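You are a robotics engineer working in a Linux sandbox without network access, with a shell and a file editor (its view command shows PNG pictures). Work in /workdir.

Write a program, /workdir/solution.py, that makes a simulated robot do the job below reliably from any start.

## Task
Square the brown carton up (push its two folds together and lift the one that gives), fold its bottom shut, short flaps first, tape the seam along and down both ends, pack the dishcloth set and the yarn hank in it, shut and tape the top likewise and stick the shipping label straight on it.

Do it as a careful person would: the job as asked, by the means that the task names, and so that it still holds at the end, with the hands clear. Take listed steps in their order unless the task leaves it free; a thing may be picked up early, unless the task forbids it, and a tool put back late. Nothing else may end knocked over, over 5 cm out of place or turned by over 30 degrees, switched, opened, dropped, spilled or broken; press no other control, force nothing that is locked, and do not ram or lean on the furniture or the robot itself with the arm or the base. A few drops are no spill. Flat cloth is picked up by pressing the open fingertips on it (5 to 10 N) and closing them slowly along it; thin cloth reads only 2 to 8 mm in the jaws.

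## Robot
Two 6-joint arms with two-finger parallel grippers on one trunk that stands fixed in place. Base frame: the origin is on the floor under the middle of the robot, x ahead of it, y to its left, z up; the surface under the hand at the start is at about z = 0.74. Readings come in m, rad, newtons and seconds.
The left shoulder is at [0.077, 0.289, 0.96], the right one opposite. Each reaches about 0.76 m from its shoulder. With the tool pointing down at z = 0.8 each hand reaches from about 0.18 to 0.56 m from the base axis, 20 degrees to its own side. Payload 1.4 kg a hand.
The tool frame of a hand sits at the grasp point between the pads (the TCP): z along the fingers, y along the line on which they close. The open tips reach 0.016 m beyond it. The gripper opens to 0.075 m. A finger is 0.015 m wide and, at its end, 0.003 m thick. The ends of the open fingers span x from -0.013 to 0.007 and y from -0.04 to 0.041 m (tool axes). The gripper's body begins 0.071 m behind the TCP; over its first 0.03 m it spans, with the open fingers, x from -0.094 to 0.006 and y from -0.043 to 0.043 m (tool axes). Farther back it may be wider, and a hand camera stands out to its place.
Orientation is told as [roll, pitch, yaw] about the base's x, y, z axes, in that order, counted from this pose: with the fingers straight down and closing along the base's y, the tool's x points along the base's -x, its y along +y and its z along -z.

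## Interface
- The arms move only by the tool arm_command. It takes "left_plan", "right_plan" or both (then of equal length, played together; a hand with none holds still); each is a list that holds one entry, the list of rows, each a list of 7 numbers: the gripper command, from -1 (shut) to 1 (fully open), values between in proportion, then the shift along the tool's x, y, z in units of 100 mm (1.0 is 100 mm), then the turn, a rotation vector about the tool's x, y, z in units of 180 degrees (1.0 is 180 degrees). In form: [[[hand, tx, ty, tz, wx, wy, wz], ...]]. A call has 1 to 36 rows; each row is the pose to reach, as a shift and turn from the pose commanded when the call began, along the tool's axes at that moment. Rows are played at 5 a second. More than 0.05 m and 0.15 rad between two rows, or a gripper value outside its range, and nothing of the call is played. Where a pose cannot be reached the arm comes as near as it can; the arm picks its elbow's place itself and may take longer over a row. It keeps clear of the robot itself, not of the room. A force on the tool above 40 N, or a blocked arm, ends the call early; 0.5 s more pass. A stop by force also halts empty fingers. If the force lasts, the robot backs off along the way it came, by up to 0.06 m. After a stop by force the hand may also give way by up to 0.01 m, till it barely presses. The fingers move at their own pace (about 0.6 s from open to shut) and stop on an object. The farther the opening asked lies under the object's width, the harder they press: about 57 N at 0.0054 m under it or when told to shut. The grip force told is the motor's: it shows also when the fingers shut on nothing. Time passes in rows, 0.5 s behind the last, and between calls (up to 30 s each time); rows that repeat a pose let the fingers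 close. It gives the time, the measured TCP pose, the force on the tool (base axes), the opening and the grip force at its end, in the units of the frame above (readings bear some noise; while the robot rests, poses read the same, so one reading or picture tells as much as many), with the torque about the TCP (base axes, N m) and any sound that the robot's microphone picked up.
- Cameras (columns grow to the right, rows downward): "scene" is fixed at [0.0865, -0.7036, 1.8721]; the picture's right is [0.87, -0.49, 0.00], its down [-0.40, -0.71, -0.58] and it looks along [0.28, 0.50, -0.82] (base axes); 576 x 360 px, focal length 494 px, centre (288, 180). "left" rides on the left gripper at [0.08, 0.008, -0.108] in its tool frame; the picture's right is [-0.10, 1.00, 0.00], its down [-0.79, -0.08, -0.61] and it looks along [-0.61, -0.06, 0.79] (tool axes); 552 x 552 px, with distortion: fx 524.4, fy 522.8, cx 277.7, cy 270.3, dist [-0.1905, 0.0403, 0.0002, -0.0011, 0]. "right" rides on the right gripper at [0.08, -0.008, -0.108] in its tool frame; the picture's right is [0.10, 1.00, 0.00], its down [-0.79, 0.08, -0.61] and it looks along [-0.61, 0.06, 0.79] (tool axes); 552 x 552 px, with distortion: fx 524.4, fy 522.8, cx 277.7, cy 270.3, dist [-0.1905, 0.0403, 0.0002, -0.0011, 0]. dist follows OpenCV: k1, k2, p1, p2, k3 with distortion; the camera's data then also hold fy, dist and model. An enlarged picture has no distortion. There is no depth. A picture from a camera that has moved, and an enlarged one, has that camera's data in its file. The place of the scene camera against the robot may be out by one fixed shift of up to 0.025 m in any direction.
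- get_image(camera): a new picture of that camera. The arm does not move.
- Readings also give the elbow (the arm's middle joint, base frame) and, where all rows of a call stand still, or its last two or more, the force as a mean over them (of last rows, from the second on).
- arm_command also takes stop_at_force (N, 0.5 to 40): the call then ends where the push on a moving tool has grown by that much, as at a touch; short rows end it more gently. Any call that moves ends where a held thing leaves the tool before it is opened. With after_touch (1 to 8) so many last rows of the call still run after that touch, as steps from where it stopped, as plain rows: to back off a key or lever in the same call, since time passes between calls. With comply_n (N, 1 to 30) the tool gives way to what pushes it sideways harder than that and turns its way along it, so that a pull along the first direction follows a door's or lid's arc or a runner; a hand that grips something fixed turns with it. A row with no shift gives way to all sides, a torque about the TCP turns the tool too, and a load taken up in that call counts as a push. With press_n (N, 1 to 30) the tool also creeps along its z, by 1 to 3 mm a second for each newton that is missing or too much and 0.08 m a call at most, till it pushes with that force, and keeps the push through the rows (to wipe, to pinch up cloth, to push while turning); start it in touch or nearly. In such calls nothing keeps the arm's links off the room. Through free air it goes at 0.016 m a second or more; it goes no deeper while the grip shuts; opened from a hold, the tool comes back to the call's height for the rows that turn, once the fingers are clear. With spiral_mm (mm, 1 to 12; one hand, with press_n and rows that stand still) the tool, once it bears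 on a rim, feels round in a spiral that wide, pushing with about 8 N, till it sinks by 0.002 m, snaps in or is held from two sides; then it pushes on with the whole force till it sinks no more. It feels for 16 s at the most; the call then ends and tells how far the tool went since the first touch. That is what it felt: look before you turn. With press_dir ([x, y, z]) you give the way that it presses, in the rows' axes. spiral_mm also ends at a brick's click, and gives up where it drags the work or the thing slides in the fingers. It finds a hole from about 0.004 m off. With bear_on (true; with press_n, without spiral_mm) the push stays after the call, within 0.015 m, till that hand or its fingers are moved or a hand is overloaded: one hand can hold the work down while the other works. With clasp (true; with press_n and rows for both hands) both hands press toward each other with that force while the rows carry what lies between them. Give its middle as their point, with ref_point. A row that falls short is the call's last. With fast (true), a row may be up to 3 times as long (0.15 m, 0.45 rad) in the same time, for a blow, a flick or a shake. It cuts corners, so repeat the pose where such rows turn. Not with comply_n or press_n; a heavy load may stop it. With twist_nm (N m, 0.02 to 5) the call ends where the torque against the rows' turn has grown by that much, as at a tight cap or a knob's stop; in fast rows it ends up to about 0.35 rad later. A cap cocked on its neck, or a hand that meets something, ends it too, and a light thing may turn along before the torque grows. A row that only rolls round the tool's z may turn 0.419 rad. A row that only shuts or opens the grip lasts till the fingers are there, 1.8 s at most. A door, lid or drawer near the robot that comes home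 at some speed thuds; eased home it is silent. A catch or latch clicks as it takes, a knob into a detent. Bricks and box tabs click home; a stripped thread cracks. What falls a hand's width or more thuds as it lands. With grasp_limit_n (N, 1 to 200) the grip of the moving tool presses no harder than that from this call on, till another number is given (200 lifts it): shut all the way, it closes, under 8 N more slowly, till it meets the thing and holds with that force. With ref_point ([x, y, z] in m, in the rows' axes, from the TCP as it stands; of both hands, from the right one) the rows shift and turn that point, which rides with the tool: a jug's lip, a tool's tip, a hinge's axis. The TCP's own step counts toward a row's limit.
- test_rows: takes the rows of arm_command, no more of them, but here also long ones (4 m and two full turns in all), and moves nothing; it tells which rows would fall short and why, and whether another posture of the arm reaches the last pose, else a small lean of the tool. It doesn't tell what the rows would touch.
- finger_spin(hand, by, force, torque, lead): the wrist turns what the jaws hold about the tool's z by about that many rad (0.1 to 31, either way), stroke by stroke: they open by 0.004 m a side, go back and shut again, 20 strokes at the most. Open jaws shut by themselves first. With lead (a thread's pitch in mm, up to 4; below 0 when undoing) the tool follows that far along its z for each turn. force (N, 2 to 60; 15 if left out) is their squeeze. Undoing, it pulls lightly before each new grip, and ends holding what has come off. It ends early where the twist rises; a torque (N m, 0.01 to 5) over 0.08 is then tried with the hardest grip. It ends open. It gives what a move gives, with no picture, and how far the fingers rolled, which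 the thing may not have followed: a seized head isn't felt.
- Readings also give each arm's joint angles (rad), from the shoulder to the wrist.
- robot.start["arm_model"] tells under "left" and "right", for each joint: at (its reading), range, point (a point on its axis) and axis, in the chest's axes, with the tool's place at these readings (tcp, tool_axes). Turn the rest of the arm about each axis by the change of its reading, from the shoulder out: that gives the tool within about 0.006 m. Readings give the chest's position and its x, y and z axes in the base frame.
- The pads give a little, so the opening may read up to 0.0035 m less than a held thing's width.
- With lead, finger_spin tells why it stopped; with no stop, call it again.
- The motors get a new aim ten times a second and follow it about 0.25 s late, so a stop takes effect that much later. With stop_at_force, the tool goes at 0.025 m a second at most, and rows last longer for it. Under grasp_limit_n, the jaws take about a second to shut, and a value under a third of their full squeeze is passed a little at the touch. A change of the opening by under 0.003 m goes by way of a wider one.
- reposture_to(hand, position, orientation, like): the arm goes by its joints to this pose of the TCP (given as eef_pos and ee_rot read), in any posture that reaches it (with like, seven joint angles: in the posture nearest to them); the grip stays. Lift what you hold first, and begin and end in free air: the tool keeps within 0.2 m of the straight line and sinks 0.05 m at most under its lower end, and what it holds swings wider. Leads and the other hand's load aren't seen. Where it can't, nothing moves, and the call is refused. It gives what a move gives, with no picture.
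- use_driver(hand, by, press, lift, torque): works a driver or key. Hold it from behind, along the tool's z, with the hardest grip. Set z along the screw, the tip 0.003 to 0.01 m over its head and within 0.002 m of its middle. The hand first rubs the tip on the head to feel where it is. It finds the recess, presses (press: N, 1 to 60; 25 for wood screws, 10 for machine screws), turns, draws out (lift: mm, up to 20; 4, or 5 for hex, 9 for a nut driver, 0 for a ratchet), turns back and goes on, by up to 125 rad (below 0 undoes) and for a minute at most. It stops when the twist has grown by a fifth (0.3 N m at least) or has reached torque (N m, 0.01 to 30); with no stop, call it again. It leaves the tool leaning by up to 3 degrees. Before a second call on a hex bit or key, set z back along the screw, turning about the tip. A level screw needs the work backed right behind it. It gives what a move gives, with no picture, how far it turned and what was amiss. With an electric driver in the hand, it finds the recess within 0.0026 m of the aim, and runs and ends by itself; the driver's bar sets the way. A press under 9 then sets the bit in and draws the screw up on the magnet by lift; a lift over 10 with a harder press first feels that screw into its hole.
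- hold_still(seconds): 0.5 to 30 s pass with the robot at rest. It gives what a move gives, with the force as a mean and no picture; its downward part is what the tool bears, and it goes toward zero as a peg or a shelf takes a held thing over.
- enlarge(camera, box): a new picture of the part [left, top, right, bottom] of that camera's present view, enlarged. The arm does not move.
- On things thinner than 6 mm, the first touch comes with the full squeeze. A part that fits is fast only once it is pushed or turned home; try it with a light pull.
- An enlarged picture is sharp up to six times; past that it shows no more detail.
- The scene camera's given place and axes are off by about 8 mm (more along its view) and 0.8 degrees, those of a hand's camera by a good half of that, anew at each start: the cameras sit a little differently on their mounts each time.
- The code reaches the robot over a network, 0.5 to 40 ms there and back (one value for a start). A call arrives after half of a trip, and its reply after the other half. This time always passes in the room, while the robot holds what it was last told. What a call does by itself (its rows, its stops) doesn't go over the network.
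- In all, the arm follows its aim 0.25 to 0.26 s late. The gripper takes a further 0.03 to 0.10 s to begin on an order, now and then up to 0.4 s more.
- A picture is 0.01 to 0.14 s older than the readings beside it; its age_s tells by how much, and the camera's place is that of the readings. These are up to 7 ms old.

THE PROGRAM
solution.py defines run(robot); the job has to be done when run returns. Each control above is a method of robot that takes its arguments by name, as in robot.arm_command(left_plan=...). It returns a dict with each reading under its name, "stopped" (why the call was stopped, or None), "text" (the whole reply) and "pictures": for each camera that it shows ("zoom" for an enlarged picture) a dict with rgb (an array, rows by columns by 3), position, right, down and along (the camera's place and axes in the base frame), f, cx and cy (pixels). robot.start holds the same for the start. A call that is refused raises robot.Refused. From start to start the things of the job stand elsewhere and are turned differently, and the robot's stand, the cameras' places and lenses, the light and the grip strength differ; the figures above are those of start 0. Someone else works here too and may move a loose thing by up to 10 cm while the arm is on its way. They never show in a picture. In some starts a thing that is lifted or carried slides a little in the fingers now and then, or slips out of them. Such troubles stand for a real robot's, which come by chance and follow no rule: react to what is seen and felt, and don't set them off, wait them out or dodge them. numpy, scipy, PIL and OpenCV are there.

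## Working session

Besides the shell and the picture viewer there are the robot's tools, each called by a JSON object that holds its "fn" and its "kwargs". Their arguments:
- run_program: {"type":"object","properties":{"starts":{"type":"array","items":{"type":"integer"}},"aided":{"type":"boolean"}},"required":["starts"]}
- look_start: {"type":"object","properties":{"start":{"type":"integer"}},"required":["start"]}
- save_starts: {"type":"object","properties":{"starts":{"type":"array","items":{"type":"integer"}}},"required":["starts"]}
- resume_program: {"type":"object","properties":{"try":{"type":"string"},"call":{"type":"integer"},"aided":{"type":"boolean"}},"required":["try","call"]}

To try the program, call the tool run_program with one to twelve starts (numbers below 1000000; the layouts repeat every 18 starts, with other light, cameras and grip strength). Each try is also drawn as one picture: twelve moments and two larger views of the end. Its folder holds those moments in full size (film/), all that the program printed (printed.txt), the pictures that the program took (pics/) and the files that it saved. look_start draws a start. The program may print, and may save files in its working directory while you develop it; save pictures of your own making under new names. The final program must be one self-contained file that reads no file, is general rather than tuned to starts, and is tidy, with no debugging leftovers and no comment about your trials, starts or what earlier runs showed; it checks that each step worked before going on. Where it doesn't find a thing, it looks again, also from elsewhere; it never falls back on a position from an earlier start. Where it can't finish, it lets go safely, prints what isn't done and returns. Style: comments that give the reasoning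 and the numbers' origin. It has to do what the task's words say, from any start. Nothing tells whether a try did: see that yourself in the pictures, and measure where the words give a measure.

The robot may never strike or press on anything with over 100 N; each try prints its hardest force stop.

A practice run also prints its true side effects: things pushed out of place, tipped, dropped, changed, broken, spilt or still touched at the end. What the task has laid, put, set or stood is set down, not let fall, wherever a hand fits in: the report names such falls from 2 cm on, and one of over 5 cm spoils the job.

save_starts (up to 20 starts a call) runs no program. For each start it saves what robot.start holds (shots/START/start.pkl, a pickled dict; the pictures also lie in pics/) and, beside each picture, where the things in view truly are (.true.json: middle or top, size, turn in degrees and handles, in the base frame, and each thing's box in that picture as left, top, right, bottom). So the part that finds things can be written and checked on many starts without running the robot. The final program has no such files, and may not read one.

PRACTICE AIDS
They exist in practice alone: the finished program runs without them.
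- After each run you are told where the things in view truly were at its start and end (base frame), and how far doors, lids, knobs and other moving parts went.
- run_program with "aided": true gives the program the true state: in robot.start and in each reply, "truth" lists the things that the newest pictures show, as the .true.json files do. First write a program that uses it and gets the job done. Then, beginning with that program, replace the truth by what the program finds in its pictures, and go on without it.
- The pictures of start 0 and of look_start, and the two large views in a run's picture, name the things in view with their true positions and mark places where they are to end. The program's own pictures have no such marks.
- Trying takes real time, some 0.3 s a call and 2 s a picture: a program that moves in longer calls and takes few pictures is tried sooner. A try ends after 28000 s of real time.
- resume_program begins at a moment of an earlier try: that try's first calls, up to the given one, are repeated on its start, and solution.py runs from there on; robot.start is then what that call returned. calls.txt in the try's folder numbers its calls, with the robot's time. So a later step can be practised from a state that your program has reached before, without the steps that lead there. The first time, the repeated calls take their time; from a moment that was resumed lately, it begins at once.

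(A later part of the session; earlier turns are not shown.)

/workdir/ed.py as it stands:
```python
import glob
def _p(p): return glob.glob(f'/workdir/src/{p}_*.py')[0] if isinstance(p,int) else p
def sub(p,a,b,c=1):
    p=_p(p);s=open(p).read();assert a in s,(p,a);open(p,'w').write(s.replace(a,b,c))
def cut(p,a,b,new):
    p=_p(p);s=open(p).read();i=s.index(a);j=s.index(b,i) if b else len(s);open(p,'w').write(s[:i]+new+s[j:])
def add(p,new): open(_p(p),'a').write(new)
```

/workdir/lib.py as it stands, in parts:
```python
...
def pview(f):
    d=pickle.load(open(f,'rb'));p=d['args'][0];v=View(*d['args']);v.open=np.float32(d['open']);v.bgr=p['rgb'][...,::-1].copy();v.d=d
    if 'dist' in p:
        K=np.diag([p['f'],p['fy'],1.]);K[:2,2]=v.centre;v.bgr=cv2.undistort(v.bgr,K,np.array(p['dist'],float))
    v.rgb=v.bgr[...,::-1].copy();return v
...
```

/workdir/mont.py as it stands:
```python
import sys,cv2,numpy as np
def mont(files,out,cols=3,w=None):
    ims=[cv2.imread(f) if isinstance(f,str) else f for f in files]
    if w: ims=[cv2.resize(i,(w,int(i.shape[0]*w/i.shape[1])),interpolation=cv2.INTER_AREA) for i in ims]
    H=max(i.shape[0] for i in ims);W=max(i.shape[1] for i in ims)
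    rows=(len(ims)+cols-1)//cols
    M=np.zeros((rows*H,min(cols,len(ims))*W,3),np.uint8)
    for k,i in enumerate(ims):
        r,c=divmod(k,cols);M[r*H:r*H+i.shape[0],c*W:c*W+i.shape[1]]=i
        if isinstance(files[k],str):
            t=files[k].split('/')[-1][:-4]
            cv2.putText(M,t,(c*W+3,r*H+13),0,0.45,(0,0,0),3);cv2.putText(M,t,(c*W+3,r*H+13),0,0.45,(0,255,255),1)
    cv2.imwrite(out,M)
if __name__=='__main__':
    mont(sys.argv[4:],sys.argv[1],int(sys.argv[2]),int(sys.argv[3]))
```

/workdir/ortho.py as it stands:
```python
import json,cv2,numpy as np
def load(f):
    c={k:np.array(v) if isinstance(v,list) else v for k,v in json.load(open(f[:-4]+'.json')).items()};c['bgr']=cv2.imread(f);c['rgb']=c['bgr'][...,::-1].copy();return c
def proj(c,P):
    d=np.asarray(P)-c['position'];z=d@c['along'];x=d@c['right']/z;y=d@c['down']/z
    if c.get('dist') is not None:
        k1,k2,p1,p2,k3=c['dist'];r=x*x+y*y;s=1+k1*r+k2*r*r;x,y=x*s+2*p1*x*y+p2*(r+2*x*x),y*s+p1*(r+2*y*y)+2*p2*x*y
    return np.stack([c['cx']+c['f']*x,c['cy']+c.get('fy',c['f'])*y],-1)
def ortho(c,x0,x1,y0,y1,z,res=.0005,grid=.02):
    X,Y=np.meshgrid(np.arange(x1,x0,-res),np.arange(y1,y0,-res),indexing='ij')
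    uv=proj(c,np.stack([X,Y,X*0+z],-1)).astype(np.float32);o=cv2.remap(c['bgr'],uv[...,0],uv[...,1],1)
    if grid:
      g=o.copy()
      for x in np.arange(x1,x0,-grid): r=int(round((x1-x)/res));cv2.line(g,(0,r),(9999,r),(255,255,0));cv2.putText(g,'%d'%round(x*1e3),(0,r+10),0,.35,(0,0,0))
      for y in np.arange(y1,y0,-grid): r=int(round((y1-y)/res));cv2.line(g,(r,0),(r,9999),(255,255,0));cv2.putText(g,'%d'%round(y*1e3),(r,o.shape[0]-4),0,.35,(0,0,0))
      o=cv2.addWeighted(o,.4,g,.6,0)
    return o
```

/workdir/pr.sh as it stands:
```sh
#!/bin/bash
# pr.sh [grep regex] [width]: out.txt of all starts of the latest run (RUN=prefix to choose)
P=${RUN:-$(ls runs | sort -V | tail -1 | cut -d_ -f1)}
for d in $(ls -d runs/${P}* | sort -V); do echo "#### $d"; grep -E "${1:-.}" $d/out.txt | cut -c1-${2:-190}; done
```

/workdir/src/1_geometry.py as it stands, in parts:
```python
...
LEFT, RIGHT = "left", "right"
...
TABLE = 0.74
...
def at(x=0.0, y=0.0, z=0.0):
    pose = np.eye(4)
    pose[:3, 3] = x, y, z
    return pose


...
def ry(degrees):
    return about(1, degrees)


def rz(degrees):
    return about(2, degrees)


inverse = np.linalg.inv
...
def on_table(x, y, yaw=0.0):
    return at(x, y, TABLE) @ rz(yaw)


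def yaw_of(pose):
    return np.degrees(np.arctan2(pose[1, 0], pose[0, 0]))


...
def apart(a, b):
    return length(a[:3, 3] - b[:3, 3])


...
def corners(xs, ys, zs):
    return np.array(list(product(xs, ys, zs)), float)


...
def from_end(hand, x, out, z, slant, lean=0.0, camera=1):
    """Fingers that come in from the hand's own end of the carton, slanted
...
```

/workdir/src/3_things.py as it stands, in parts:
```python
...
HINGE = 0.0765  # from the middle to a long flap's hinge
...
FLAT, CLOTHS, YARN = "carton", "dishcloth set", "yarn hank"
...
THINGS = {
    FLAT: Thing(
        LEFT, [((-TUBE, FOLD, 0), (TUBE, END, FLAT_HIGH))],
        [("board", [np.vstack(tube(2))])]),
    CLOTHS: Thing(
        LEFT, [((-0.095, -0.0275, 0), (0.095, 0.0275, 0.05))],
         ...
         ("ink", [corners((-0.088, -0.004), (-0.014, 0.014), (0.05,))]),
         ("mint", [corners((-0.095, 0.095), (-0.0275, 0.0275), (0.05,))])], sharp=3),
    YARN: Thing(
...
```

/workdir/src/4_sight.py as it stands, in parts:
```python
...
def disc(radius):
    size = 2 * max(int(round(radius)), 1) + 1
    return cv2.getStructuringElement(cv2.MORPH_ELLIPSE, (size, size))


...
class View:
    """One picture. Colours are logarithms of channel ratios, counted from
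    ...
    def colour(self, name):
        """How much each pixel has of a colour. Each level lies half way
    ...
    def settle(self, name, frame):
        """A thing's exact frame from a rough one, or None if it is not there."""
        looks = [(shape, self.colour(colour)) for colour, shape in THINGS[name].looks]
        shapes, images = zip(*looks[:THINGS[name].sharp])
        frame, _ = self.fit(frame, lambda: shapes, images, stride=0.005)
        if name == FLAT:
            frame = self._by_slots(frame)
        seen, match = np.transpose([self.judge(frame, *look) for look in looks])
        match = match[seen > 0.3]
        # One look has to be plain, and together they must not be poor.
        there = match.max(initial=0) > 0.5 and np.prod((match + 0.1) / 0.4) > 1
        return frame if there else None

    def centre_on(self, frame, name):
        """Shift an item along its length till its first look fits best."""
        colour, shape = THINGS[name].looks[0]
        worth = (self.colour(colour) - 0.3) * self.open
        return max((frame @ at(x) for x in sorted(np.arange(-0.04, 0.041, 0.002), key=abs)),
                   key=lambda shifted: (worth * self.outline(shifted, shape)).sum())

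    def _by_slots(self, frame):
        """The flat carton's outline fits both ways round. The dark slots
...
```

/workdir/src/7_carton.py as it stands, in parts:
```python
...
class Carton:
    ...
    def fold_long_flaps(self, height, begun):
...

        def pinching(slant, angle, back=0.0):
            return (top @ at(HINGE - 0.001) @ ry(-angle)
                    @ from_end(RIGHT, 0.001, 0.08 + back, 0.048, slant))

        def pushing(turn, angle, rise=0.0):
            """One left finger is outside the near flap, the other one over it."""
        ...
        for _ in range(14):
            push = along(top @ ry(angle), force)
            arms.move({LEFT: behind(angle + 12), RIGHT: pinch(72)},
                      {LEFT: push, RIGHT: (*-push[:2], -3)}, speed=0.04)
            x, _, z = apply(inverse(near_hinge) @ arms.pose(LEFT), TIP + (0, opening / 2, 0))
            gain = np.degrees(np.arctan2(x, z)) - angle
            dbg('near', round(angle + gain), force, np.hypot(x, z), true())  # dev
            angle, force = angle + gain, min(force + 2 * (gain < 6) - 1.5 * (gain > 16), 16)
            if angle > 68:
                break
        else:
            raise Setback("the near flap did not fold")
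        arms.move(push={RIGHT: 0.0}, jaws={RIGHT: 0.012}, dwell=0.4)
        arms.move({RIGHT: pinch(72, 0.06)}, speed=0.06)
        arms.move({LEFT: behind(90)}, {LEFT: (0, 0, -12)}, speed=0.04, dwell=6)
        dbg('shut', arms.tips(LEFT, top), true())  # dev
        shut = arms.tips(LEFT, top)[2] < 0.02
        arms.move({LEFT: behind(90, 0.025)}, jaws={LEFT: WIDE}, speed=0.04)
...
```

View /workdir/v/a.png

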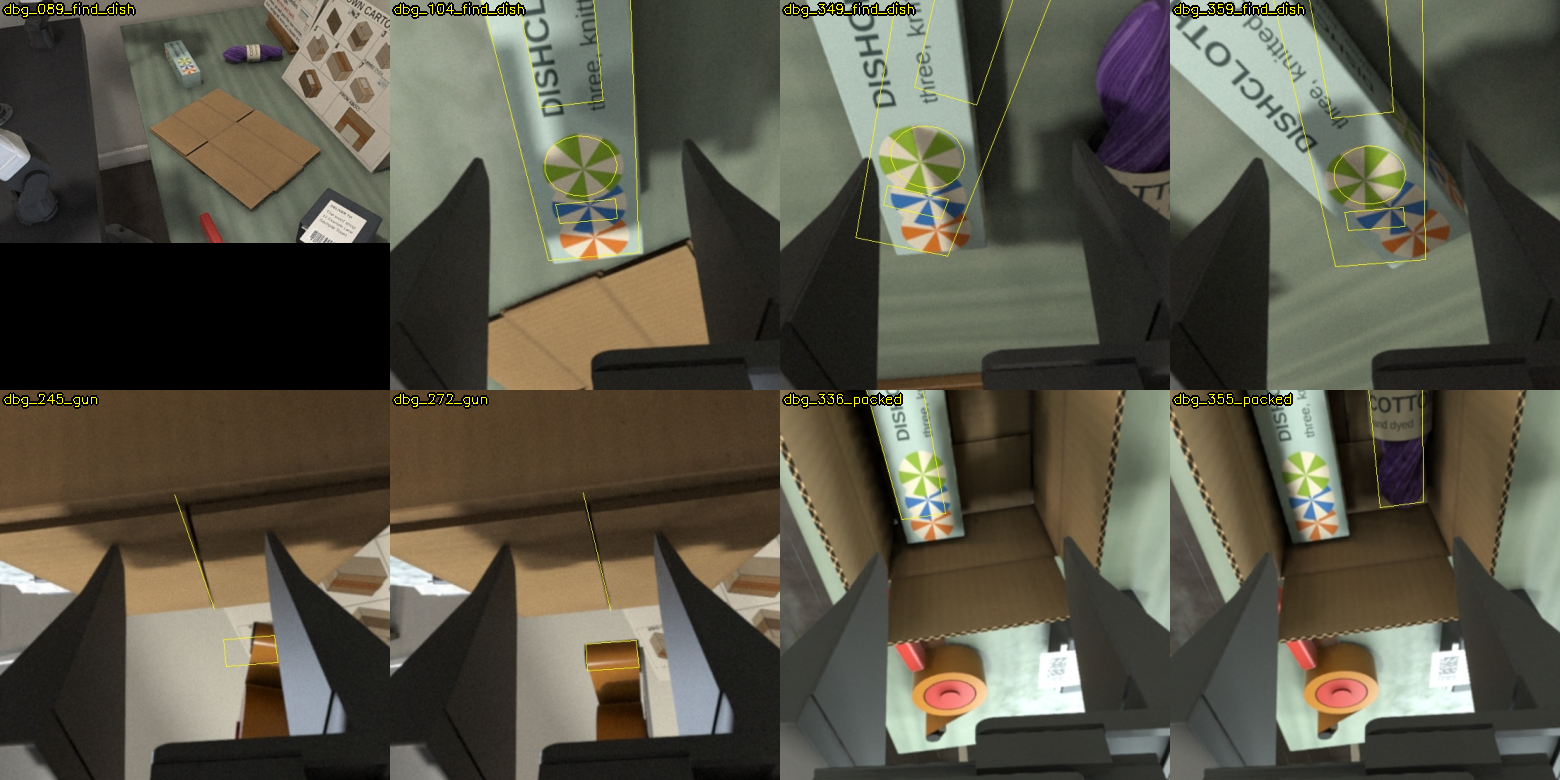

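```bash
cd /workdir && grep -A14 'SETBACK' runs/070_start41/out.txt | cut -c1-140; ls runs/*/dbg_*find_dish.pkl | wc -l; ls t_*.py | tr '\n' ' '; cat > t_m.py <<'EOF'
from lib import *
ims=[]
for f in sys.argv[1:]:
    v=pview(f);row=[v.bgr]+[cv2.cvtColor(np.uint8(255*v.colour(c)),cv2.COLOR_GRAY2BGR) for c in('lime','blue','ink','mint')]
    ims.append(np.hstack([cv2.resize(r,(300,300*r.shape[0]//r.shape[1])) for r in row]))
cv2.imwrite('v/a.png',np.vstack(ims))
EOF
R=runs/070_start37; rm -f v/a.png; python3 t_m.py $R/dbg_349*.pkl $R/dbg_359*.pkl $R/dbg_089*.pkl
```

```text
[306] SETBACK pack:2344>pack:1483>travel:569 stopped in row 20 (left hand): the held thing left the tool; the commanded pose is now the meas
[314] find dishcloth set scene None None
[314]  choose peer:1115 l [0.0, 0.0, 0.35] spare 0.50 gap 0.044 robot 0.0s
[317] find dishcloth set hand (0.436, 0.333, -5.8) None
[318] carton (0.403, 0.049, 2.5) noted [] iou 0.965 T wall - b[-,-,-,-] t[-,-,-,-]
[318]  choose _best_way:1359 l [0.0, (0.0, 0.0, 180.0)] spare 0.60 gap 0.037 robot 0.0s
[318]  choose _best_way:1359 l [0.0, (0.0, 0.0, 180.0)] spare 0.60 gap 0.037 robot 0.0s
[320] find dishcloth set hand (0.432, 0.34, -16.8) None
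[320]  choose _best_way:1359 l [0.0, (0.0, 0.0, 180.0)] spare 0.61 gap 0.037 robot 0.0s
[322] find dishcloth set hand (0.433, 0.339, -17.3) None
[323] reach dishcloth set [-0.001  0.002 -0.   ]
[324] take dishcloth set 0.0542 (0.433, 0.339, -17.3) None
[326] inhand dishcloth set 0.0542
[328] confirm 0.96 seen 0.78
[329] inhand dishcloth set 0.0542
460
t_lab.py t_pk.py 
```

View /workdir/v/a.png

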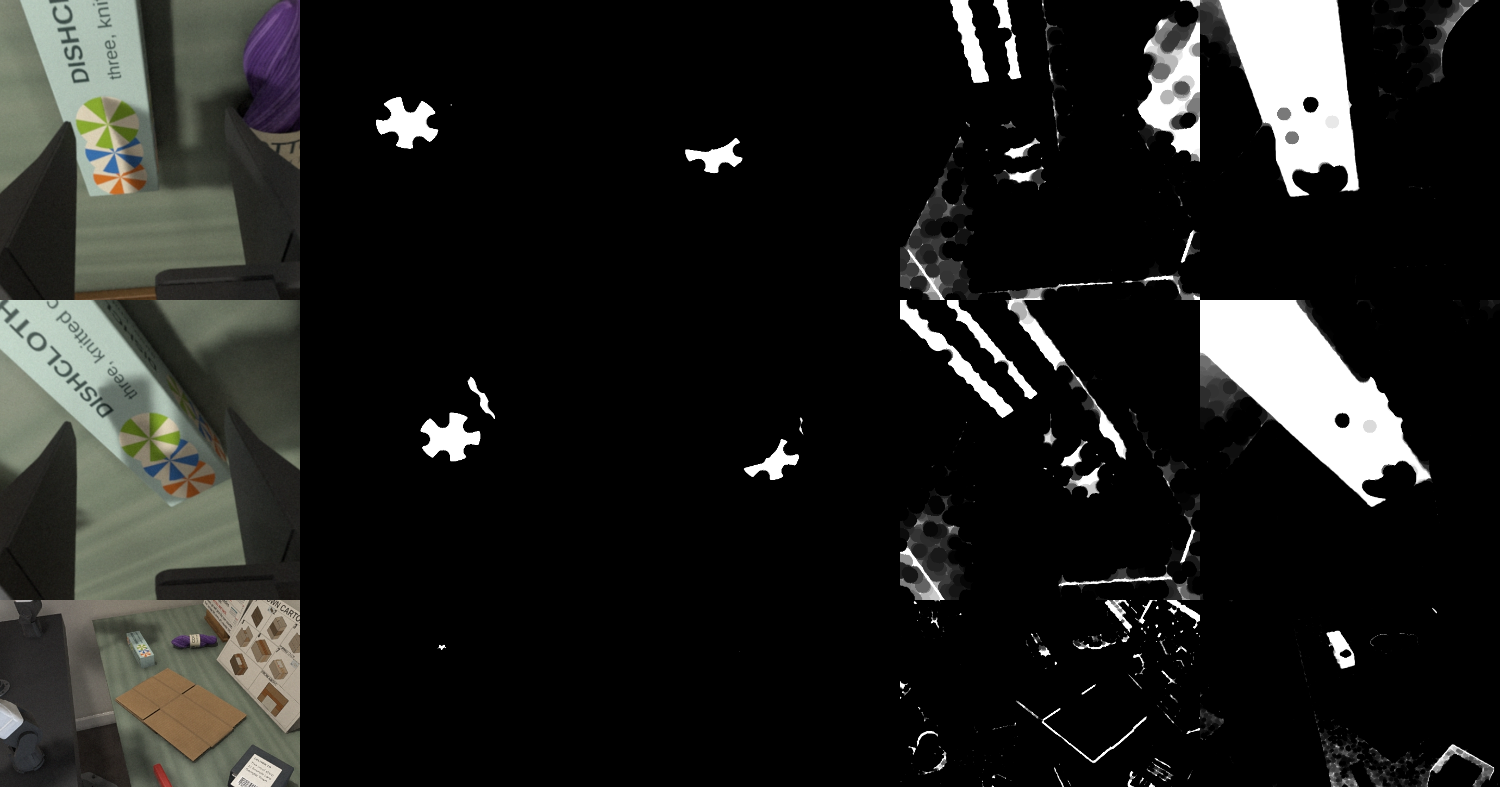

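```bash
cd /workdir && nproc && cat > t_d.py <<'EOF'
from lib import *
import lib
from multiprocessing import Pool
cv2.setNumThreads(1)
T=THINGS[CLOTHS];L0=list(T.looks)
def closed2(self, image, width):
    depth = (TABLE - self.origin[2]) / min(self.axes[2, 2], -0.5)
    radius = np.clip(width / 2 * self.focal / (depth-0.05), 3, 24)
    return cv2.morphologyEx(np.float32(image), cv2.MORPH_CLOSE, disc(radius))
closed1=View.closed
BOX=("mint",[corners((-0.095, 0.095), (-0.0275, 0.0275), (0.01,0.05,))])
VAR={'old':(closed1,L0,3),'close':(closed2,L0,3),'box':(closed1,L0[:3]+[BOX],4),'close+box':(closed2,L0[:3]+[BOX],4),'close+top':(closed2,L0,4)}
def one(f):
    try: v=pview(f)
    except Exception as e: return None
    tr=v.d['truth'];t=None
    if tr:
        t=tr.get('dishcloth set') if isinstance(tr,dict) else None
    if isinstance(t,tuple): t=t[0]
    if t is None:
        if '070_start37/dbg_3' in f or '070_start37/dbg_4' in f: ref=on_table(.422,.352,178+180) if v.d['n']>357 else None
        else: ref=None
        if ref is None: return None
    else: ref=on_table(*t['centre'][:2],t['yaw']+180)
    f0=v.d['extra'][1]
    if apart(f0,ref)>0.04: return None
    if abs(yaw_of(inverse(ref)@f0))>90: ref=ref@rz(180)
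    out={}
    rng=np.random.default_rng(1);starts=[f0,f0@at(*rng.normal(size=2)*.012)@rz(rng.normal()*15)]
    for k,(c,l,s) in VAR.items():
        View.closed=c;T.looks=l;T.sharp=s
        out[k]=[]
        for st in starts:
            r=v.settle(CLOTHS,st)
            o=None if r is None else inverse(ref)@r
            out[k].append([np.nan]*3 if o is None else [o[0,3]*1000,o[1,3]*1000,yaw_of(o)])
    return f,v.size[0]>400,out
if __name__=='__main__':
    fs=[f for f in sorted(glob.glob('runs/*/dbg_*find_dish.pkl')) if int(f[5:8])>=30]
    R=[r for r in Pool(os.cpu_count()).map(one,fs,4) if r]
    pickle.dump(R,open('/tmp/R.pkl','wb'))
    for hand in (True,False):
        for k in VAR:
            a=np.array([r[2][k] for r in R if r[1]==hand]).reshape(-1,3)
            print(hand,k,len(a),'none',np.isnan(a[:,0]).sum(),'med',np.nanmedian(abs(a),0),'p95',np.nanpercentile(abs(a),95,0),'bad',((abs(a[:,1])>12)|(abs(a[:,2])>7)|(abs(a[:,0])>18)).sum())
EOF
python3 - <<'EOF'
import pickle,glob
d=pickle.load(open(sorted(glob.glob('/workdir/runs/067_start33/dbg_*find_dish.pkl'))[-1],'rb'));print(type(d['truth']),str(d['truth'].get('dishcloth set'))[:300])
EOF
time timeout 560 python3 t_d.py
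```

```text
2
<class 'dict'> {'name': 'dishcloth set', 'centre': [0.464, 0.433, 0.765], 'size': [0.19, 0.055, 0.05], 'yaw': -177.4, 'tilt': 0, 'foot_top_z': [0.74, 0.79], 'n': 354}multiprocessing.pool.RemoteTraceback: 
"""
Traceback (most recent call last):
  File "/workdir/t_d.py", line 26, in one
    if apart(f0,ref)>0.04: return None
       ~~~~~^^^^^^^^
  File "<string>", line 84, in apart
IndexError: too many indices for array: array is 1-dimensional, but 2 were indexed
"""

The above exception was the direct cause of the following exception:

Traceback (most recent call last):
  File "/workdir/t_d.py", line 40, in <module>
    R=[r for r in Pool(os.cpu_count()).map(one,fs,4) if r]
                  ~~~~~~~~~~~~~~~~~~~~~~~~^^^^^^^^^^
IndexError: too many indices for array: array is 1-dimensional, but 2 were indexed

real	4m57.114s
user	9m28.432s
sys	0m10.688s
```

```bash
cd /workdir && sed -i "s/    if apart(f0,ref)>0.04: return None/    if np.shape(f0)!=(4,4) or apart(f0,ref)>0.04 or t and t['tilt']>5: return None/" t_d.py && time timeout 575 python3 t_d.py
```

```text
True old 270 none 28 med [7.094 3.021 1.139] p95 [18.805 16.396 29.457] bad 78
True close 270 none 29 med [7.169 3.157 0.997] p95 [18.608 15.726 29.959] bad 78
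True box 270 none 12 med [9.122 3.187 0.379] p95 [37.098 10.274  1.569] bad 66
True close+box 270 none 14 med [8.871 3.065 0.396] p95 [31.302 10.274  1.648] bad 62
True close+top 270 none 14 med [8.871 2.974 0.399] p95 [31.252 10.238  1.954] bad 62
False old 266 none 12 med [3.733 1.696 0.85 ] p95 [22.091  7.884  8.749] bad 31
False close 266 none 8 med [3.722 1.721 0.853] p95 [22.032  8.312  8.753] bad 31
False box 266 none 16 med [5.994 1.717 0.63 ] p95 [28.473  7.908  3.003] bad 20
False close+box 266 none 16 med [5.98  1.717 0.63 ] p95 [28.473  7.908  3.003] bad 20
False close+top 266 none 8 med [6.189 2.954 0.605] p95 [25.101  9.14   2.435] bad 21
real	4m52.047s
user	9m25.549s
sys	0m9.915s
```

```bash
cd /workdir && cat > /tmp/e.py <<'EOF'
from ed import *
sub(4,'''            frame = self._by_slots(frame)
''','''            frame = self._by_slots(frame)
        if name == CLOTHS:  # an end of it is often out of the picture
            frame = self.centre_on(frame, name)
''')
EOF
python3 /tmp/e.py; sed -i "s/^VAR=.*/VAR={'box':(closed1,L0[:3]+[BOX],4),'close+box':(closed2,L0[:3]+[BOX],4),'close+top':(closed2,L0,4)}/" t_d.py; time timeout 575 python3 t_d.py; python3 - <<'EOF'
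import pickle,numpy as np
np.set_printoptions(precision=0,suppress=True,linewidth=200)
for f,h,o in pickle.load(open('/tmp/R.pkl','rb')):
    a=np.array(o['close+box'])
    if (np.isnan(a[:,0])|(abs(a[:,1])>12)|(abs(a[:,2])>7)|(abs(a[:,0])>18)).any() and int(f[5:8])>44: print(f[5:-14],h,a.ravel(),np.array(o['close+top']).ravel())
EOF
```

```text
True box 270 none 12 med [8.809 3.187 0.379] p95 [37.098 10.274  1.569] bad 39
True close+box 270 none 12 med [8.999 3.114 0.393] p95 [34.006 10.267  1.648] bad 49
True close+top 270 none 12 med [8.999 3.    0.399] p95 [33.53  10.235  1.953] bad 47
False box 266 none 16 med [3.525 1.735 0.63 ] p95 [20.306  7.833  3.003] bad 16
False close+box 266 none 16 med [3.525 1.735 0.63 ] p95 [20.306  7.833  3.003] bad 16
False close+top 266 none 8 med [3.153 2.885 0.605] p95 [20.601  9.11   2.435] bad 21
062_start6/dbg_347 False [  4.   3. -15.  nan  nan  nan] [  4.  -0.  -6.   4.   3. -15.]
062_start6/dbg_359 False [nan nan nan nan nan nan] [  4.   3. -15.   4.   3. -15.]
062_start6/dbg_382 False [  4.   2. -15.  nan  nan  nan] [  4.   3. -14.   4.   2. -15.]
062_start8/dbg_104 True [nan nan nan nan nan nan] [nan nan nan nan nan nan]
062_start8/dbg_107 False [36. -4. -3. 36. -5. -2.] [35. -8.  0. 36. -8. -1.]
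062_start8/dbg_109 True [nan nan nan nan nan nan] [nan nan nan nan nan nan]
062_start8/dbg_112 False [36. -4. -3. 36. -4. -3.] [36. -8. -0. 35. -9. -2.]
062_start8/dbg_114 True [nan nan nan nan nan nan] [nan nan nan nan nan nan]
062_start8/dbg_117 False [35. -4. -3. 36. -3. -3.] [35. -8. -1. 34. -8. -1.]
062_start8/dbg_119 True [nan nan nan nan nan nan] [nan nan nan nan nan nan]
062_start8/dbg_122 False [36. -4. -3. 36. -4. -3.] [34. -8.  0. 35. -9. -2.]
062_start8/dbg_124 True [nan nan nan nan nan nan] [nan nan nan nan nan nan]
062_start8/dbg_127 False [36. -4. -3. 36. -4. -3.] [36. -8. -0. 36. -8. -1.]
062_start8/dbg_129 True [nan nan nan nan nan nan] [nan nan nan nan nan nan]
062_start8/dbg_132 False [36. -4. -3. 36. -4. -3.] [36. -8. -0. 35. -9. -1.]
063_start14/dbg_089 False [nan nan nan nan nan nan] [nan nan nan nan nan nan]
063_start15/dbg_090 False [20. -5. -0. 20. -5. -1.] [21. -6. -0. 21. -6. -0.]
063_start15/dbg_110 True [-18.   1.   0. -18.   1.   0.] [-18.   1.   0. -16.   1.   0.]
063_start15/dbg_115 True [-19.   1.   0. -18.   1.   0.] [-19.   1.   0. -17.   1.   0.]
063_start15/dbg_120 True [-17.   1.   0. -18.   1.  -0.] [-17.   1.   0. -18.   1.   0.]
063_start15/dbg_140 True [-19.   1.   0. -17.   1.   0.] [-19.   1.   0. -17.   1.   0.]
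063_start15/dbg_145 True [-18.   1.  -0. -17.   1.   0.] [-18.   1.  -0. -16.   0.  -0.]
063_start15/dbg_150 True [-18.   0.   0. -18.   1.   0.] [-18.   0.   0. -19.   1.   0.]
063_start15/dbg_165 True [-18.   1.   0. -18.   1.   0.] [-18.   1.   0. -18.   1.   0.]
063_start15/dbg_170 True [-17.   0.  -0. -18.   1.   0.] [-17.   0.  -0. -17.   1.  -0.]
063_start15/dbg_175 True [-19.   1.   0. -17.   1.   0.] [-19.   1.   0. -17.   1.   0.]
063_start15/dbg_180 True [-18.   1.   0. -17.   2.   0.] [-18.   1.   0. -18.   1.   0.]
063_start15/dbg_185 True [-17.   1.  -0. -18.   1.   0.] [-17.   1.  -0. -18.   1.   0.]
063_start9/dbg_107 True [ 27. -10.  -1.  27. -10.  -0.] [ 27. -10.  -0.  27. -10.  -1.]
063_start9/dbg_109 True [73. -9. -0. 73. -9. -0.] [73. -9. -0. 73. -9. -0.]
063_start9/dbg_118 True [ 29. -10.  -1.  29. -10.  -1.] [ 29. -10.  -0.  29. -10.  -0.]
063_start9/dbg_370 True [ 78. -10.   0.  78. -10.  -0.] [ 78. -10.   0.  78. -10.  -0.]
063_start9/dbg_377 True [ 33. -10.  -1.  31. -10.  -0.] [ 31. -10.  -1.  31. -10.  -1.]
063_start9/dbg_379 True [ 79. -10.   0.  80. -10.   0.] [ 79. -10.   0.  80. -10.   0.]
063_start9/dbg_391 True [ 34. -10.  -0.  35. -11.  -1.] [ 34. -10.  -1.  34. -10.  -1.]
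063_start9/dbg_393 True [ 85. -10.  -0.  85. -10.  -0.] [ 85. -10.  -0.  86. -10.  -0.]
063_start9/dbg_400 True [ 31. -10.  -0.  33. -10.  -0.] [ 33. -10.  -1.  33. -10.  -1.]
063_start9/dbg_402 True [ 83. -10.  -0.  83. -10.  -0.] [ 83. -10.  -0.  83. -10.  -0.]
063_start9/dbg_414 True [ 29. -10.  -1.  29. -10.  -1.] [ 28. -10.  -1.  28. -10.  -1.]
063_start9/dbg_416 True [ 80. -10.  -0.  80. -10.   0.] [ 80. -10.  -0.  80. -10.   0.]
063_start9/dbg_423 True [ 31. -11.  -1.  31. -11.  -0.] [ 31. -11.  -1.  33. -11.  -1.]
064_start19/dbg_089 False [nan nan nan nan nan nan] [ 3. -9.  0. -1. -9. -0.]
064_start21/dbg_108 True [ 8. 15.  0.  8. 15.  1.] [ 7. 15.  0.  7. 15.  0.]
064_start32/dbg_089 False [nan nan nan nan nan nan] [nan nan nan nan nan nan]
067_start19/dbg_088 False [nan nan nan nan nan nan] [ 3. -9.  0.  0. -9. -0.]
067_start27/dbg_103 True [-1. 15.  0. -1. 15.  0.] [ 0. 15. -1. -0. 15. -1.]
067_start27/dbg_105 True [-3. 19. -0. -2. 18. -0.] [-3. 19. -0. -2. 18. -0.]
067_start27/dbg_352 True [ 5. 15. -1.  5. 15. -1.] [ 5. 15. -1.  5. 15. -1.]
067_start32/dbg_090 False [nan nan nan nan nan nan] [nan nan nan nan nan nan]
067_start35/dbg_089 False [nan nan nan nan nan nan] [nan nan nan nan nan nan]
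real	3m26.142s
user	6m39.044s
sys	0m7.403s
```

```bash
cd /workdir && rm -f v/a.png; sed -i 's/(300,300\*/(240,240*/' t_m.py; python3 t_m.py runs/062_start8/dbg_104*.pkl runs/067_start27/dbg_105*.pkl runs/062_start6/dbg_347*.pkl runs/067_start32/dbg_090*.pkl runs/067_start35/dbg_089*.pkl; grep -hE 'dishcloth.*hand|reach dish|\] cal ' runs/067_start27/out.txt | cut -c1-150
```

```text
[85] cal [  5.   2.   0. -14.  13.  27.] [-10.  12.  -6.  29. -25.  -5.] [-4.  1.  3.] [4. 2. 0.] [ 2. -1. -2.] [-1. -5.  1.] [ 5.  1. 25.]
[101] find dishcloth set hand None ('T', [0.358, 0.47, 0.765], 158.7, 0, '')
[103] find dishcloth set hand (0.366, 0.486, -22.5) ('T', [0.358, 0.47, 0.765], 158.7, 0, '')
[105] find dishcloth set hand (0.362, 0.488, -22.0) ('T', [0.358, 0.47, 0.765], 158.7, 0, '')
[106] reach dishcloth set [-0.001 -0.001 -0.001]
[352] find dishcloth set hand (0.368, 0.488, 0.6) ('T', [0.364, 0.473, 0.765], -178.3, 0, '')
[353] reach dishcloth set [-0.004  0.003  0.001]
```

View /workdir/v/a.png

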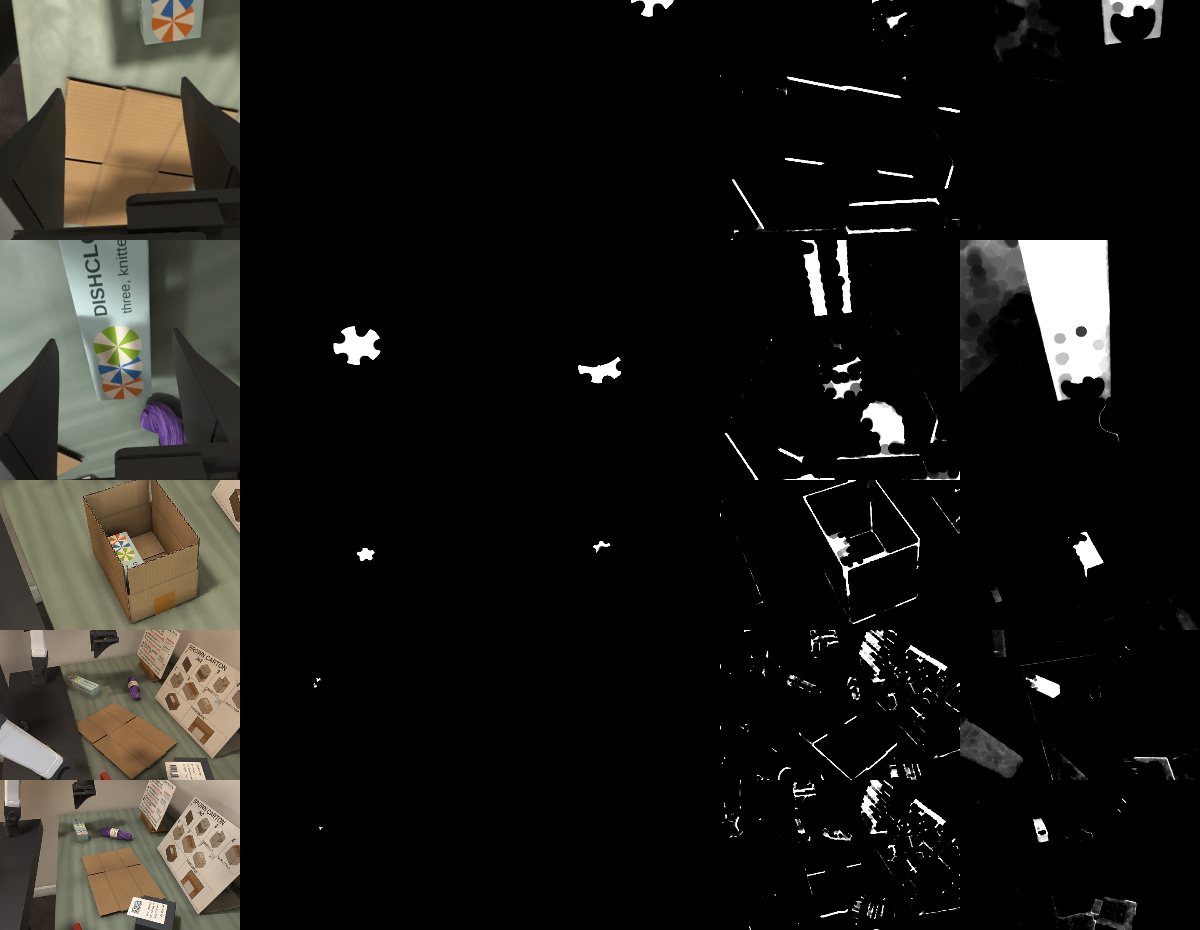

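```bash
cd /workdir && cat > /tmp/e.py <<'EOF'
from ed import *
sub(3,'''(-0.0275, 0.0275), (0.05,))])], sharp=3),''','''(-0.0275, 0.0275), (0.01, 0.05))])], sharp=4),''')
EOF
python3 /tmp/e.py; for r in runs/070_start*; do echo $r $(grep -E '\] near ' $r/out.txt | awk '{printf "%s/%s ",$3,$4}'); done; grep -E 'easiest' runs/070_start51/out.txt | cut -c1-100;  grep -E 'carton \(.*tube' runs/070_start*/out.txt | cut -c1-90 | awk 'NR%1==0' | head -24; grep -E '^\[(1[5-9].)\] (carton|short)' runs/067_start33/out.txt | sed 's/.*wall/wall/'
```

```text
runs/070_start36 12/5 15/5.0 22/7.0 29/7.0 40/7.0 52/7.0 66/7.0 80/7.0 9/5 11/5.0 15/7.0 21/9.0 33/9.0 47/9.0 63/9.0 78/9.0
runs/070_start37 12/5 16/5.0 23/7.0 30/7.0 37/7.0 47/7.0 61/7.0 75/7.0
runs/070_start41 10/5 12/5.0 16/7.0 27/9.0 41/9.0 58/9.0 73/7.5 8/5 10/5.0 12/7.0 16/9.0 27/11.0 42/11.0 61/11.0 73/9.5
runs/070_start42 8/5 10/5.0 14/7.0 21/9.0 31/9.0 45/9.0 64/9.0 77/7.5 7/5 10/5.0 13/7.0 18/9.0 29/11.0 44/11.0 63/11.0 76/9.5
runs/070_start43 10/5 15/5.0 22/7.0 31/7.0 41/7.0 54/7.0 70/7.0 8/5 10/5.0 13/7.0 23/9.0 35/9.0 49/9.0 66/9.0 75/7.5
runs/070_start44 9/5 12/5.0 17/7.0 27/9.0 41/9.0 59/9.0 75/7.5 9/5 11/5.0 17/7.0 26/9.0 37/9.0 51/9.0 68/9.0 76/7.5
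runs/070_start46 11/5 14/5.0 19/7.0 31/9.0 47/9.0 62/7.5 79/7.5 9/5 12/5.0 16/7.0 23/9.0 33/9.0 46/9.0 62/9.0 76/7.5
runs/070_start49 7/5 9/5.0 15/7.0 27/9.0 40/9.0 58/9.0 73/7.5 6/5 13/7.0 15/7.0 22/9.0 33/9.0 46/9.0 62/9.0 74/9.0
runs/070_start51 9/5 11/5.0 15/7.0 25/9.0 40/9.0 59/9.0 63/7.5 63/9.5 63/11.5 62/13.5 62/15.5 62/16 62/16 62/16 30/5 54/3.5 73/2.0 7/5 9/5.0 14/7.0 24/9.0 37/9.0 53/9.0 69/9.0
runs/070_start52 9/5 12/5.0 18/7.0 23/7.0 34/9.0 51/9.0 66/7.5 78/7.5 6/5 12/7.0 16/7.0 25/9.0 36/9.0 50/9.0 66/9.0 76/9.0
[185]  choose easiest:1783 r [49.0] spare 0.06 gap 0.013 carton 0.0s
[185] WARN choose easiest:1783 l [-12.0] spare 0.18 gap 0.000 carton 0.0s
[228]  choose easiest:1783 r [57.0] spare 0.13 gap 0.017 carton 0.0s
[228]  choose easiest:1783 l [-20.0] spare 0.26 gap 0.027 carton 0.0s
[420]  choose easiest:1783 r [57.0] spare 0.20 gap 0.017 carton 0.0s
[420] WARN choose easiest:1783 l [-12.0] spare 0.04 gap 0.000 carton 0.0s
runs/070_start36/out.txt:[146] carton (0.428, 0.057, -1.3) tube [29.543] iou 0.986 T wall 
runs/070_start36/out.txt:[160] carton (0.433, 0.092, -2.6) tube [85.121] iou 0.984 T wall 
runs/070_start37/out.txt:[152] carton (0.425, 0.061, -0.8) tube [29.826] iou 0.985 T wall 
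runs/070_start37/out.txt:[166] carton (0.432, 0.095, -0.7) tube [86.432] iou 0.982 T wall 
runs/070_start41/out.txt:[131] carton (0.415, 0.17, -0.6) tube [31.352] iou 0.986 T wall -
runs/070_start41/out.txt:[145] carton (0.423, 0.207, -1.8) tube [83.677] iou 0.985 T wall 
runs/070_start42/out.txt:[164] carton (0.426, 0.064, -0.5) tube [26.605] iou 0.965 T wall 
runs/070_start42/out.txt:[179] carton (0.429, 0.099, -2.6) tube [84.078] iou 0.949 T wall 
runs/070_start43/out.txt:[163] carton (0.453, 0.108, -1.2) tube [32.004] iou 0.980 T wall 
runs/070_start43/out.txt:[177] carton (0.458, 0.145, -1.3) tube [84.673] iou 0.985 T wall 
runs/070_start44/out.txt:[154] carton (0.424, 0.067, -1.3) tube [29.719] iou 0.984 T wall 
runs/070_start44/out.txt:[169] carton (0.432, 0.105, -2.1) tube [85.442] iou 0.983 T wall 
runs/070_start46/out.txt:[152] carton (0.422, 0.067, 0.0) tube [30.498] iou 0.980 T wall -
runs/070_start46/out.txt:[167] carton (0.429, 0.1, 0.5) tube [88.703] iou 0.982 T wall - b
runs/070_start49/out.txt:[145] carton (0.461, 0.13, 2.1) tube [31.389] iou 0.986 T wall - 
runs/070_start49/out.txt:[159] carton (0.471, 0.166, 2.2) tube [84.109] iou 0.984 T wall -
runs/070_start51/out.txt:[143] carton (0.463, 0.092, -2.2) tube [29.688] iou 0.980 T wall 
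runs/070_start51/out.txt:[157] carton (0.467, 0.127, -0.8) tube [83.223] iou 0.986 T wall 
runs/070_start52/out.txt:[156] carton (0.425, 0.087, -0.3) tube [28.264] iou 0.983 T wall 
runs/070_start52/out.txt:[170] carton (0.427, 0.123, -1.0) tube [87.041] iou 0.985 T wall 
wall 28 b[0,0,0,0] t[0,0,0,0]
wall 86 b[0,-,0,0] t[0,-,-,0]
wall 86 b[0,-,0,0] t[0,-,-,0]
wall 93 b[1,0,0,0] t[0,-,1,0]
wall 93 b[1,0,0,0] t[0,-,1,0]
wall 89 b[116,109,0,0] t[0,0,-1,2]
wall 89 b[66,62,0,0] t[0,0,0,1]
wall 89 b[66,62,0,0] t[0,0,0,1]
```

```bash
cd /workdir && grep -hE 'easiest.* r ' runs/067_start33/out.txt | cut -c1-60; grep -hE 'easiest.* r ' runs/0{67,70}_start*/out.txt | grep -o 'r \[[0-9.]*' | sort | uniq -c; cat > /tmp/e.py <<'EOF'
from ed import *
sub(7,'''        def pinching(slant, angle, back=0.0):
            return (top @ at(HINGE - 0.001) @ ry(-angle)
                    @ from_end(RIGHT, 0.001, 0.08 + back, 0.048, slant))''','''        def pinching(slant, angle, back=0.0):
            """Steeper fingers pinch lower down, or the near flap would land on them."""
            up = np.interp(slant, (45, 57), (0.038, 0.047))
            return (top @ at(HINGE - 0.001) @ ry(-angle)
                    @ from_end(RIGHT, 0.001, 0.08 + back, up, slant))''')
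sub(7,'''            if angle > 68:
                break''','''            if angle > 68 or angle > 54 and gain < 3:
                break''')
EOF
python3 /tmp/e.py; grep -E 'STEP (4|10) ' runs/070_start{51,37}/out.txt; python3 build.py 4 runs/070_start51/ck4
```

```text
[191]  choose easiest:1782 r [45.0] spare 0.05 gap 0.015 car
[233]  choose easiest:1782 r [57.0] spare 0.12 gap 0.017 car
[411]  choose easiest:1782 r [61.0] spare 0.23 gap 0.022 car
      1 r [45.0
      1 r [49.0
     31 r [57.0
      7 r [61.0
      3 r [65.0
runs/070_start51/out.txt:[184] == STEP 4 folding the bottom's long flaps t 321.2 cpu 29
runs/070_start51/out.txt:[359] == STEP 10 packing the dishcloth set t 747.7 cpu 71
runs/070_start37/out.txt:[192] == STEP 4 folding the bottom's long flaps t 357.1 cpu 31
runs/070_start37/out.txt:[346] == STEP 10 packing the dishcloth set t 734.0 cpu 66
UNKNOWN lastindex _play 486
UNKNOWN cost calibration 1032
```

{"fn": "resume_program", "kwargs": {"try": "070_start51", "call": 184, "aided": true}}

```text
start 51: the program ran to its end; ended at 384 s after 28 calls; force stops 0; side effects: none; picture: runs/071_start51/film.png
truly, at the start (base frame, m): brown carton middle [0.454, 0.128, 0.742], turned -72.0 degrees; dishcloth set middle [0.473, 0.404, 0.765], turned 110.0 degrees; brown carton inside top [0.412, 0.114, 0.818], turned -72.0 degrees; yarn hank middle [0.633, 0.408, 0.766], turned -98.0 degrees; shipping label middle [0.705, -0.264, 0.815], turned -108.0 degrees; brown carton front bottom flap middle [0.37, 0.1, 0.742], turned to 0.0 degrees (shut 90.0, open 0.0); brown carton back bottom flap middle [0.417, -0.042, 0.751], turned to 0.0 degrees (shut 90.0, open 0.0); brown carton left bottom flap middle [0.363, 0.134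, 0.748], turned to 0.0 degrees (shut 90.0, open 0.0); brown carton right bottom flap middle [0.432, -0.075, 0.744], turned to -0.0 degrees (shut 90.0, open 0.0); brown carton left wall middle [0.443, 0.161, 0.748], turned to 2.0 degrees (shut 90.0, open 0.0); brown carton back wall middle [0.501, -0.015, 0.751], turned to 178.0 degrees (shut 90.0, open 0.0); brown carton left top flap middle [0.524, 0.188, 0.748], turned to 0.0 degrees (shut 90.0, open 0.0); brown carton front top flap middle [0.539, 0.156, 0.742], turned to 0.0 degrees (shut 90.0, open 0.0); brown carton back top flap middle [0.586, 0.013, 0.751], turned to 0.0 degrees (shut 90.0, open 0.0)
truly, at the end (base frame, m): brown carton middle [0.313, 0.059, 0.866], turned -90.0 degrees; dishcloth set middle [0.464, 0.442, 0.765], turned -178.0 degrees; brown carton inside top [0.39, 0.059, 0.911], turned -90.0 degrees; yarn hank middle [0.633, 0.408, 0.766], turned -98.0 degrees; shipping label middle [0.705, -0.264, 0.815], turned -108.0 degrees; brown carton left bottom flap middle [0.39, 0.133, 0.915], turned to 87.2 degrees (shut 90.0, open 0.0); brown carton front bottom flap middle [0.343, 0.059, 0.941], turned to 50.8 degrees (shut 90.0, open 0.0); brown carton back bottom flap middle [0.437, 0.06, 0.941], turned to 50.6 degrees (shut 90.0, open 0.0); brown carton left wall middle [0.39, 0.171, 0.866], turned to 90.2 degrees (shut 90.0, open 0.0); brown carton right bottom flap middle [0.389, -0.014, 0.915], turned to 87.2 degrees (shut 90.0, open 0.0); brown carton back wall middle [0.467, 0.059, 0.866], turned to 89.8 degrees (shut 90.0, open 0.0); brown carton left top flap middle [0.39, 0.171, 0.782], turned to 0.0 degrees (shut 90.0, open 0.0); brown carton right wall middle [0.39, -0.053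, 0.866], turned to 90.2 degrees (shut 90.0, open 0.0); brown carton front top flap middle [0.314, 0.059, 0.778], turned to 1.7 degrees (shut 90.0, open 0.0); brown carton back top flap middle [0.466, 0.059, 0.778], turned to 1.3 degrees (shut 90.0, open 0.0); red tape gun middle [0.469, -0.344, 0.769], turned -63.0 degrees
truly, parts that move: brown carton front bottom flap turns from 90 (shut) to 0 (open) degrees: 0 at the start, 0 to 90 on the way, 50.8 at the end; brown carton back bottom flap turns from 90 (shut) to 0 (open) degrees: 0 at the start, 0 to 89.2 on the way, 50.6 at the end; brown carton left bottom flap turns from 90 (shut) to 0 (open) degrees: 0 at the start, 0 to 113.9 on the way, 87.2 at the end; brown carton right bottom flap turns from 90 (shut) to 0 (open) degrees: -0 at the start, -0 to 109.3 on the way, 87.2 at the end; brown carton left wall turns from 90 (shut) to 0 (open) degrees: 2 at the start, 2 to 135 on the way, 90.2 at the end; brown carton back wall turns from 90 (shut) to 0 (open) degrees: 178 at the start, 45 to 178 on the way, 89.8 at the end; brown carton left top flap turns from 90 (shut) to 0 (open) degrees: 0 at the start, 0 to 0 on the way, 0 at the end; brown carton front top flap turns from 90 (shut) to 0 (open) degrees: 0 at the start, -0.5 to 2.9 on the way, 1.7 at the end
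```

```bash
cd /workdir && ./pr.sh 'near|pinch|shut|SETB|DONE' 150 | sed 's/T mid.*wall/wall/'; python3 build.py 11 runs/070_start37/ck10
```

```text
#### runs/071_start51
[192] pinch [0.7, -0.3, 5.2] 0.0026 [-0.04  -0.057 -0.007] wall 92 b[107,97,0,5] t[0,-,1,1]
[197] near 8 5 0.0557 wall 91 b[89,88,11,72] t[0,-,2,1]
[198] near 11 5.0 0.0555 wall 91 b[89,88,13,72] t[0,-,1,1]
[199] near 15 7.0 0.0552 wall 91 b[89,88,18,72] t[0,-,1,1]
[200] near 26 9.0 0.0551 wall 91 b[89,88,27,72] t[0,-,1,1]
[201] near 40 9.0 0.0553 wall 91 b[89,88,42,72] t[0,-,1,1]
[202] near 58 9.0 0.0559 wall 91 b[89,88,59,72] t[0,-,2,1]
[203] near 72 7.5 0.0568 wall 91 b[89,89,71,73] t[0,-,2,1]
[206] shut [ 0.003 -0.007  0.002] wall 91 b[90,90,90,89] t[0,-,1,2]
[212] == DONE t 383.8 wall 90 b[87,87,51,51] t[0,-,2,1]
UNKNOWN lastindex _play 486
UNKNOWN cost calibration 1032
```

{"fn": "resume_program", "kwargs": {"try": "070_start37", "call": 346, "aided": true}}

```text
start 37: the program ran to its end; ended at 805 s after 41 calls; force stops 0; side effects: none; picture: runs/072_start37/film.png
truly, at the start (base frame, m): brown carton middle [0.451, -0.059, 0.742], turned -63.0 degrees; dishcloth set middle [0.436, 0.224, 0.765], turned 95.0 degrees; brown carton inside top [0.411, -0.079, 0.818], turned -63.0 degrees; yarn hank middle [0.662, 0.212, 0.766], turned 168.0 degrees; shipping label middle [0.571, -0.477, 0.815], turned -57.0 degrees; brown carton front bottom flap middle [0.372, -0.1, 0.742], turned to 0.0 degrees (shut 90.0, open 0.0); brown carton back bottom flap middle [0.441, -0.233, 0.751], turned to 0.0 degrees (shut 90.0, open 0.0); brown carton left bottom flap middle [0.359, -0.067, 0.748], turned to 0.0 degrees (shut 90.0, open 0.0); brown carton right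 bottom flap middle [0.46, -0.262, 0.744], turned to -0.0 degrees (shut 90.0, open 0.0); brown carton back wall middle [0.52, -0.192, 0.751], turned to 178.0 degrees (shut 90.0, open 0.0); brown carton left wall middle [0.434, -0.028, 0.748], turned to 2.0 degrees (shut 90.0, open 0.0); brown carton right wall middle [0.536, -0.223, 0.744], turned to 2.0 degrees (shut 90.0, open 0.0); brown carton front top flap middle [0.53, -0.018, 0.742], turned to 0.0 degrees (shut 90.0, open 0.0); brown carton left top flap middle [0.51, 0.011, 0.748], turned to 0.0 degrees (shut 90.0, open 0.0); brown carton back top flap middle [0.598, -0.151, 0.751], turned to 0.0 degrees (shut 90.0, open 0.0); red tape gun middle [0.391, -0.496, 0.769], turned -82.0 degrees
truly, at the end (base frame, m): brown carton middle [0.479, 0.054, 0.792], turned -89.0 degrees; dishcloth set middle [0.368, 0.053, 0.772], turned 91.0 degrees; brown carton inside top [0.402, 0.052, 0.748], turned -89.0 degrees; yarn hank middle [0.446, 0.065, 0.773], turned 91.0 degrees; shipping label middle [0.571, -0.477, 0.815], turned -57.0 degrees; brown carton back top flap middle [0.325, 0.05, 0.881], turned to -0.4 degrees (shut 90.0, open 0.0); brown carton front top flap middle [0.48, 0.054, 0.881], turned to -1.4 degrees (shut 90.0, open 0.0); brown carton left top flap middle [0.4, 0.165, 0.877], turned to -1.4 degrees (shut 90.0, open 0.0); brown carton right top flap middle [0.405, -0.059, 0.877], turned to 1.4 degrees (shut 90.0, open 0.0); brown carton back wall middle [0.326, 0.05, 0.792], turned to 90.1 degrees (shut 90.0, open 0.0); brown carton left wall middle [0.4, 0.164, 0.792], turned to 89.9 degrees (shut 90.0, open 0.0); brown carton right wall middle [0.405, -0.06, 0.792], turned to 89.9 degrees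 (shut 90.0, open 0.0); brown carton back bottom flap middle [0.364, 0.051, 0.742], turned to 90.0 degrees (shut 90.0, open 0.0); brown carton front bottom flap middle [0.441, 0.053, 0.742], turned to 90.1 degrees (shut 90.0, open 0.0); brown carton left bottom flap middle [0.401, 0.126, 0.745], turned to 89.8 degrees (shut 90.0, open 0.0); brown carton right bottom flap middle [0.404, -0.022, 0.745], turned to 89.8 degrees (shut 90.0, open 0.0)
truly, parts that move: brown carton front bottom flap turns from 90 (shut) to 0 (open) degrees: 0 at the start, -1.7 to 90.3 on the way, 90.1 at the end; brown carton back bottom flap turns from 90 (shut) to 0 (open) degrees: 0 at the start, 0 to 90.3 on the way, 90 at the end; brown carton left bottom flap turns from 90 (shut) to 0 (open) degrees: 0 at the start, 0 to 116.8 on the way, 89.8 at the end; brown carton right bottom flap turns from 90 (shut) to 0 (open) degrees: -0 at the start, -0 to 111 on the way, 89.8 at the end; brown carton back wall turns from 90 (shut) to 0 (open) degrees: 178 at the start, 45 to 178 on the way, 90.1 at the end; brown carton left wall turns from 90 (shut) to 0 (open) degrees: 2 at the start, 2 to 135 on the way, 89.9 at the end; brown carton right wall turns from 90 (shut) to 0 (open) degrees: 2 at the start, 2 to 135 on the way, 89.9 at the end; brown carton front top flap turns from 90 (shut) to 0 (open) degrees: 0 at the start, -5.8 to 3.9 on the way, -1.4 at the end
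```

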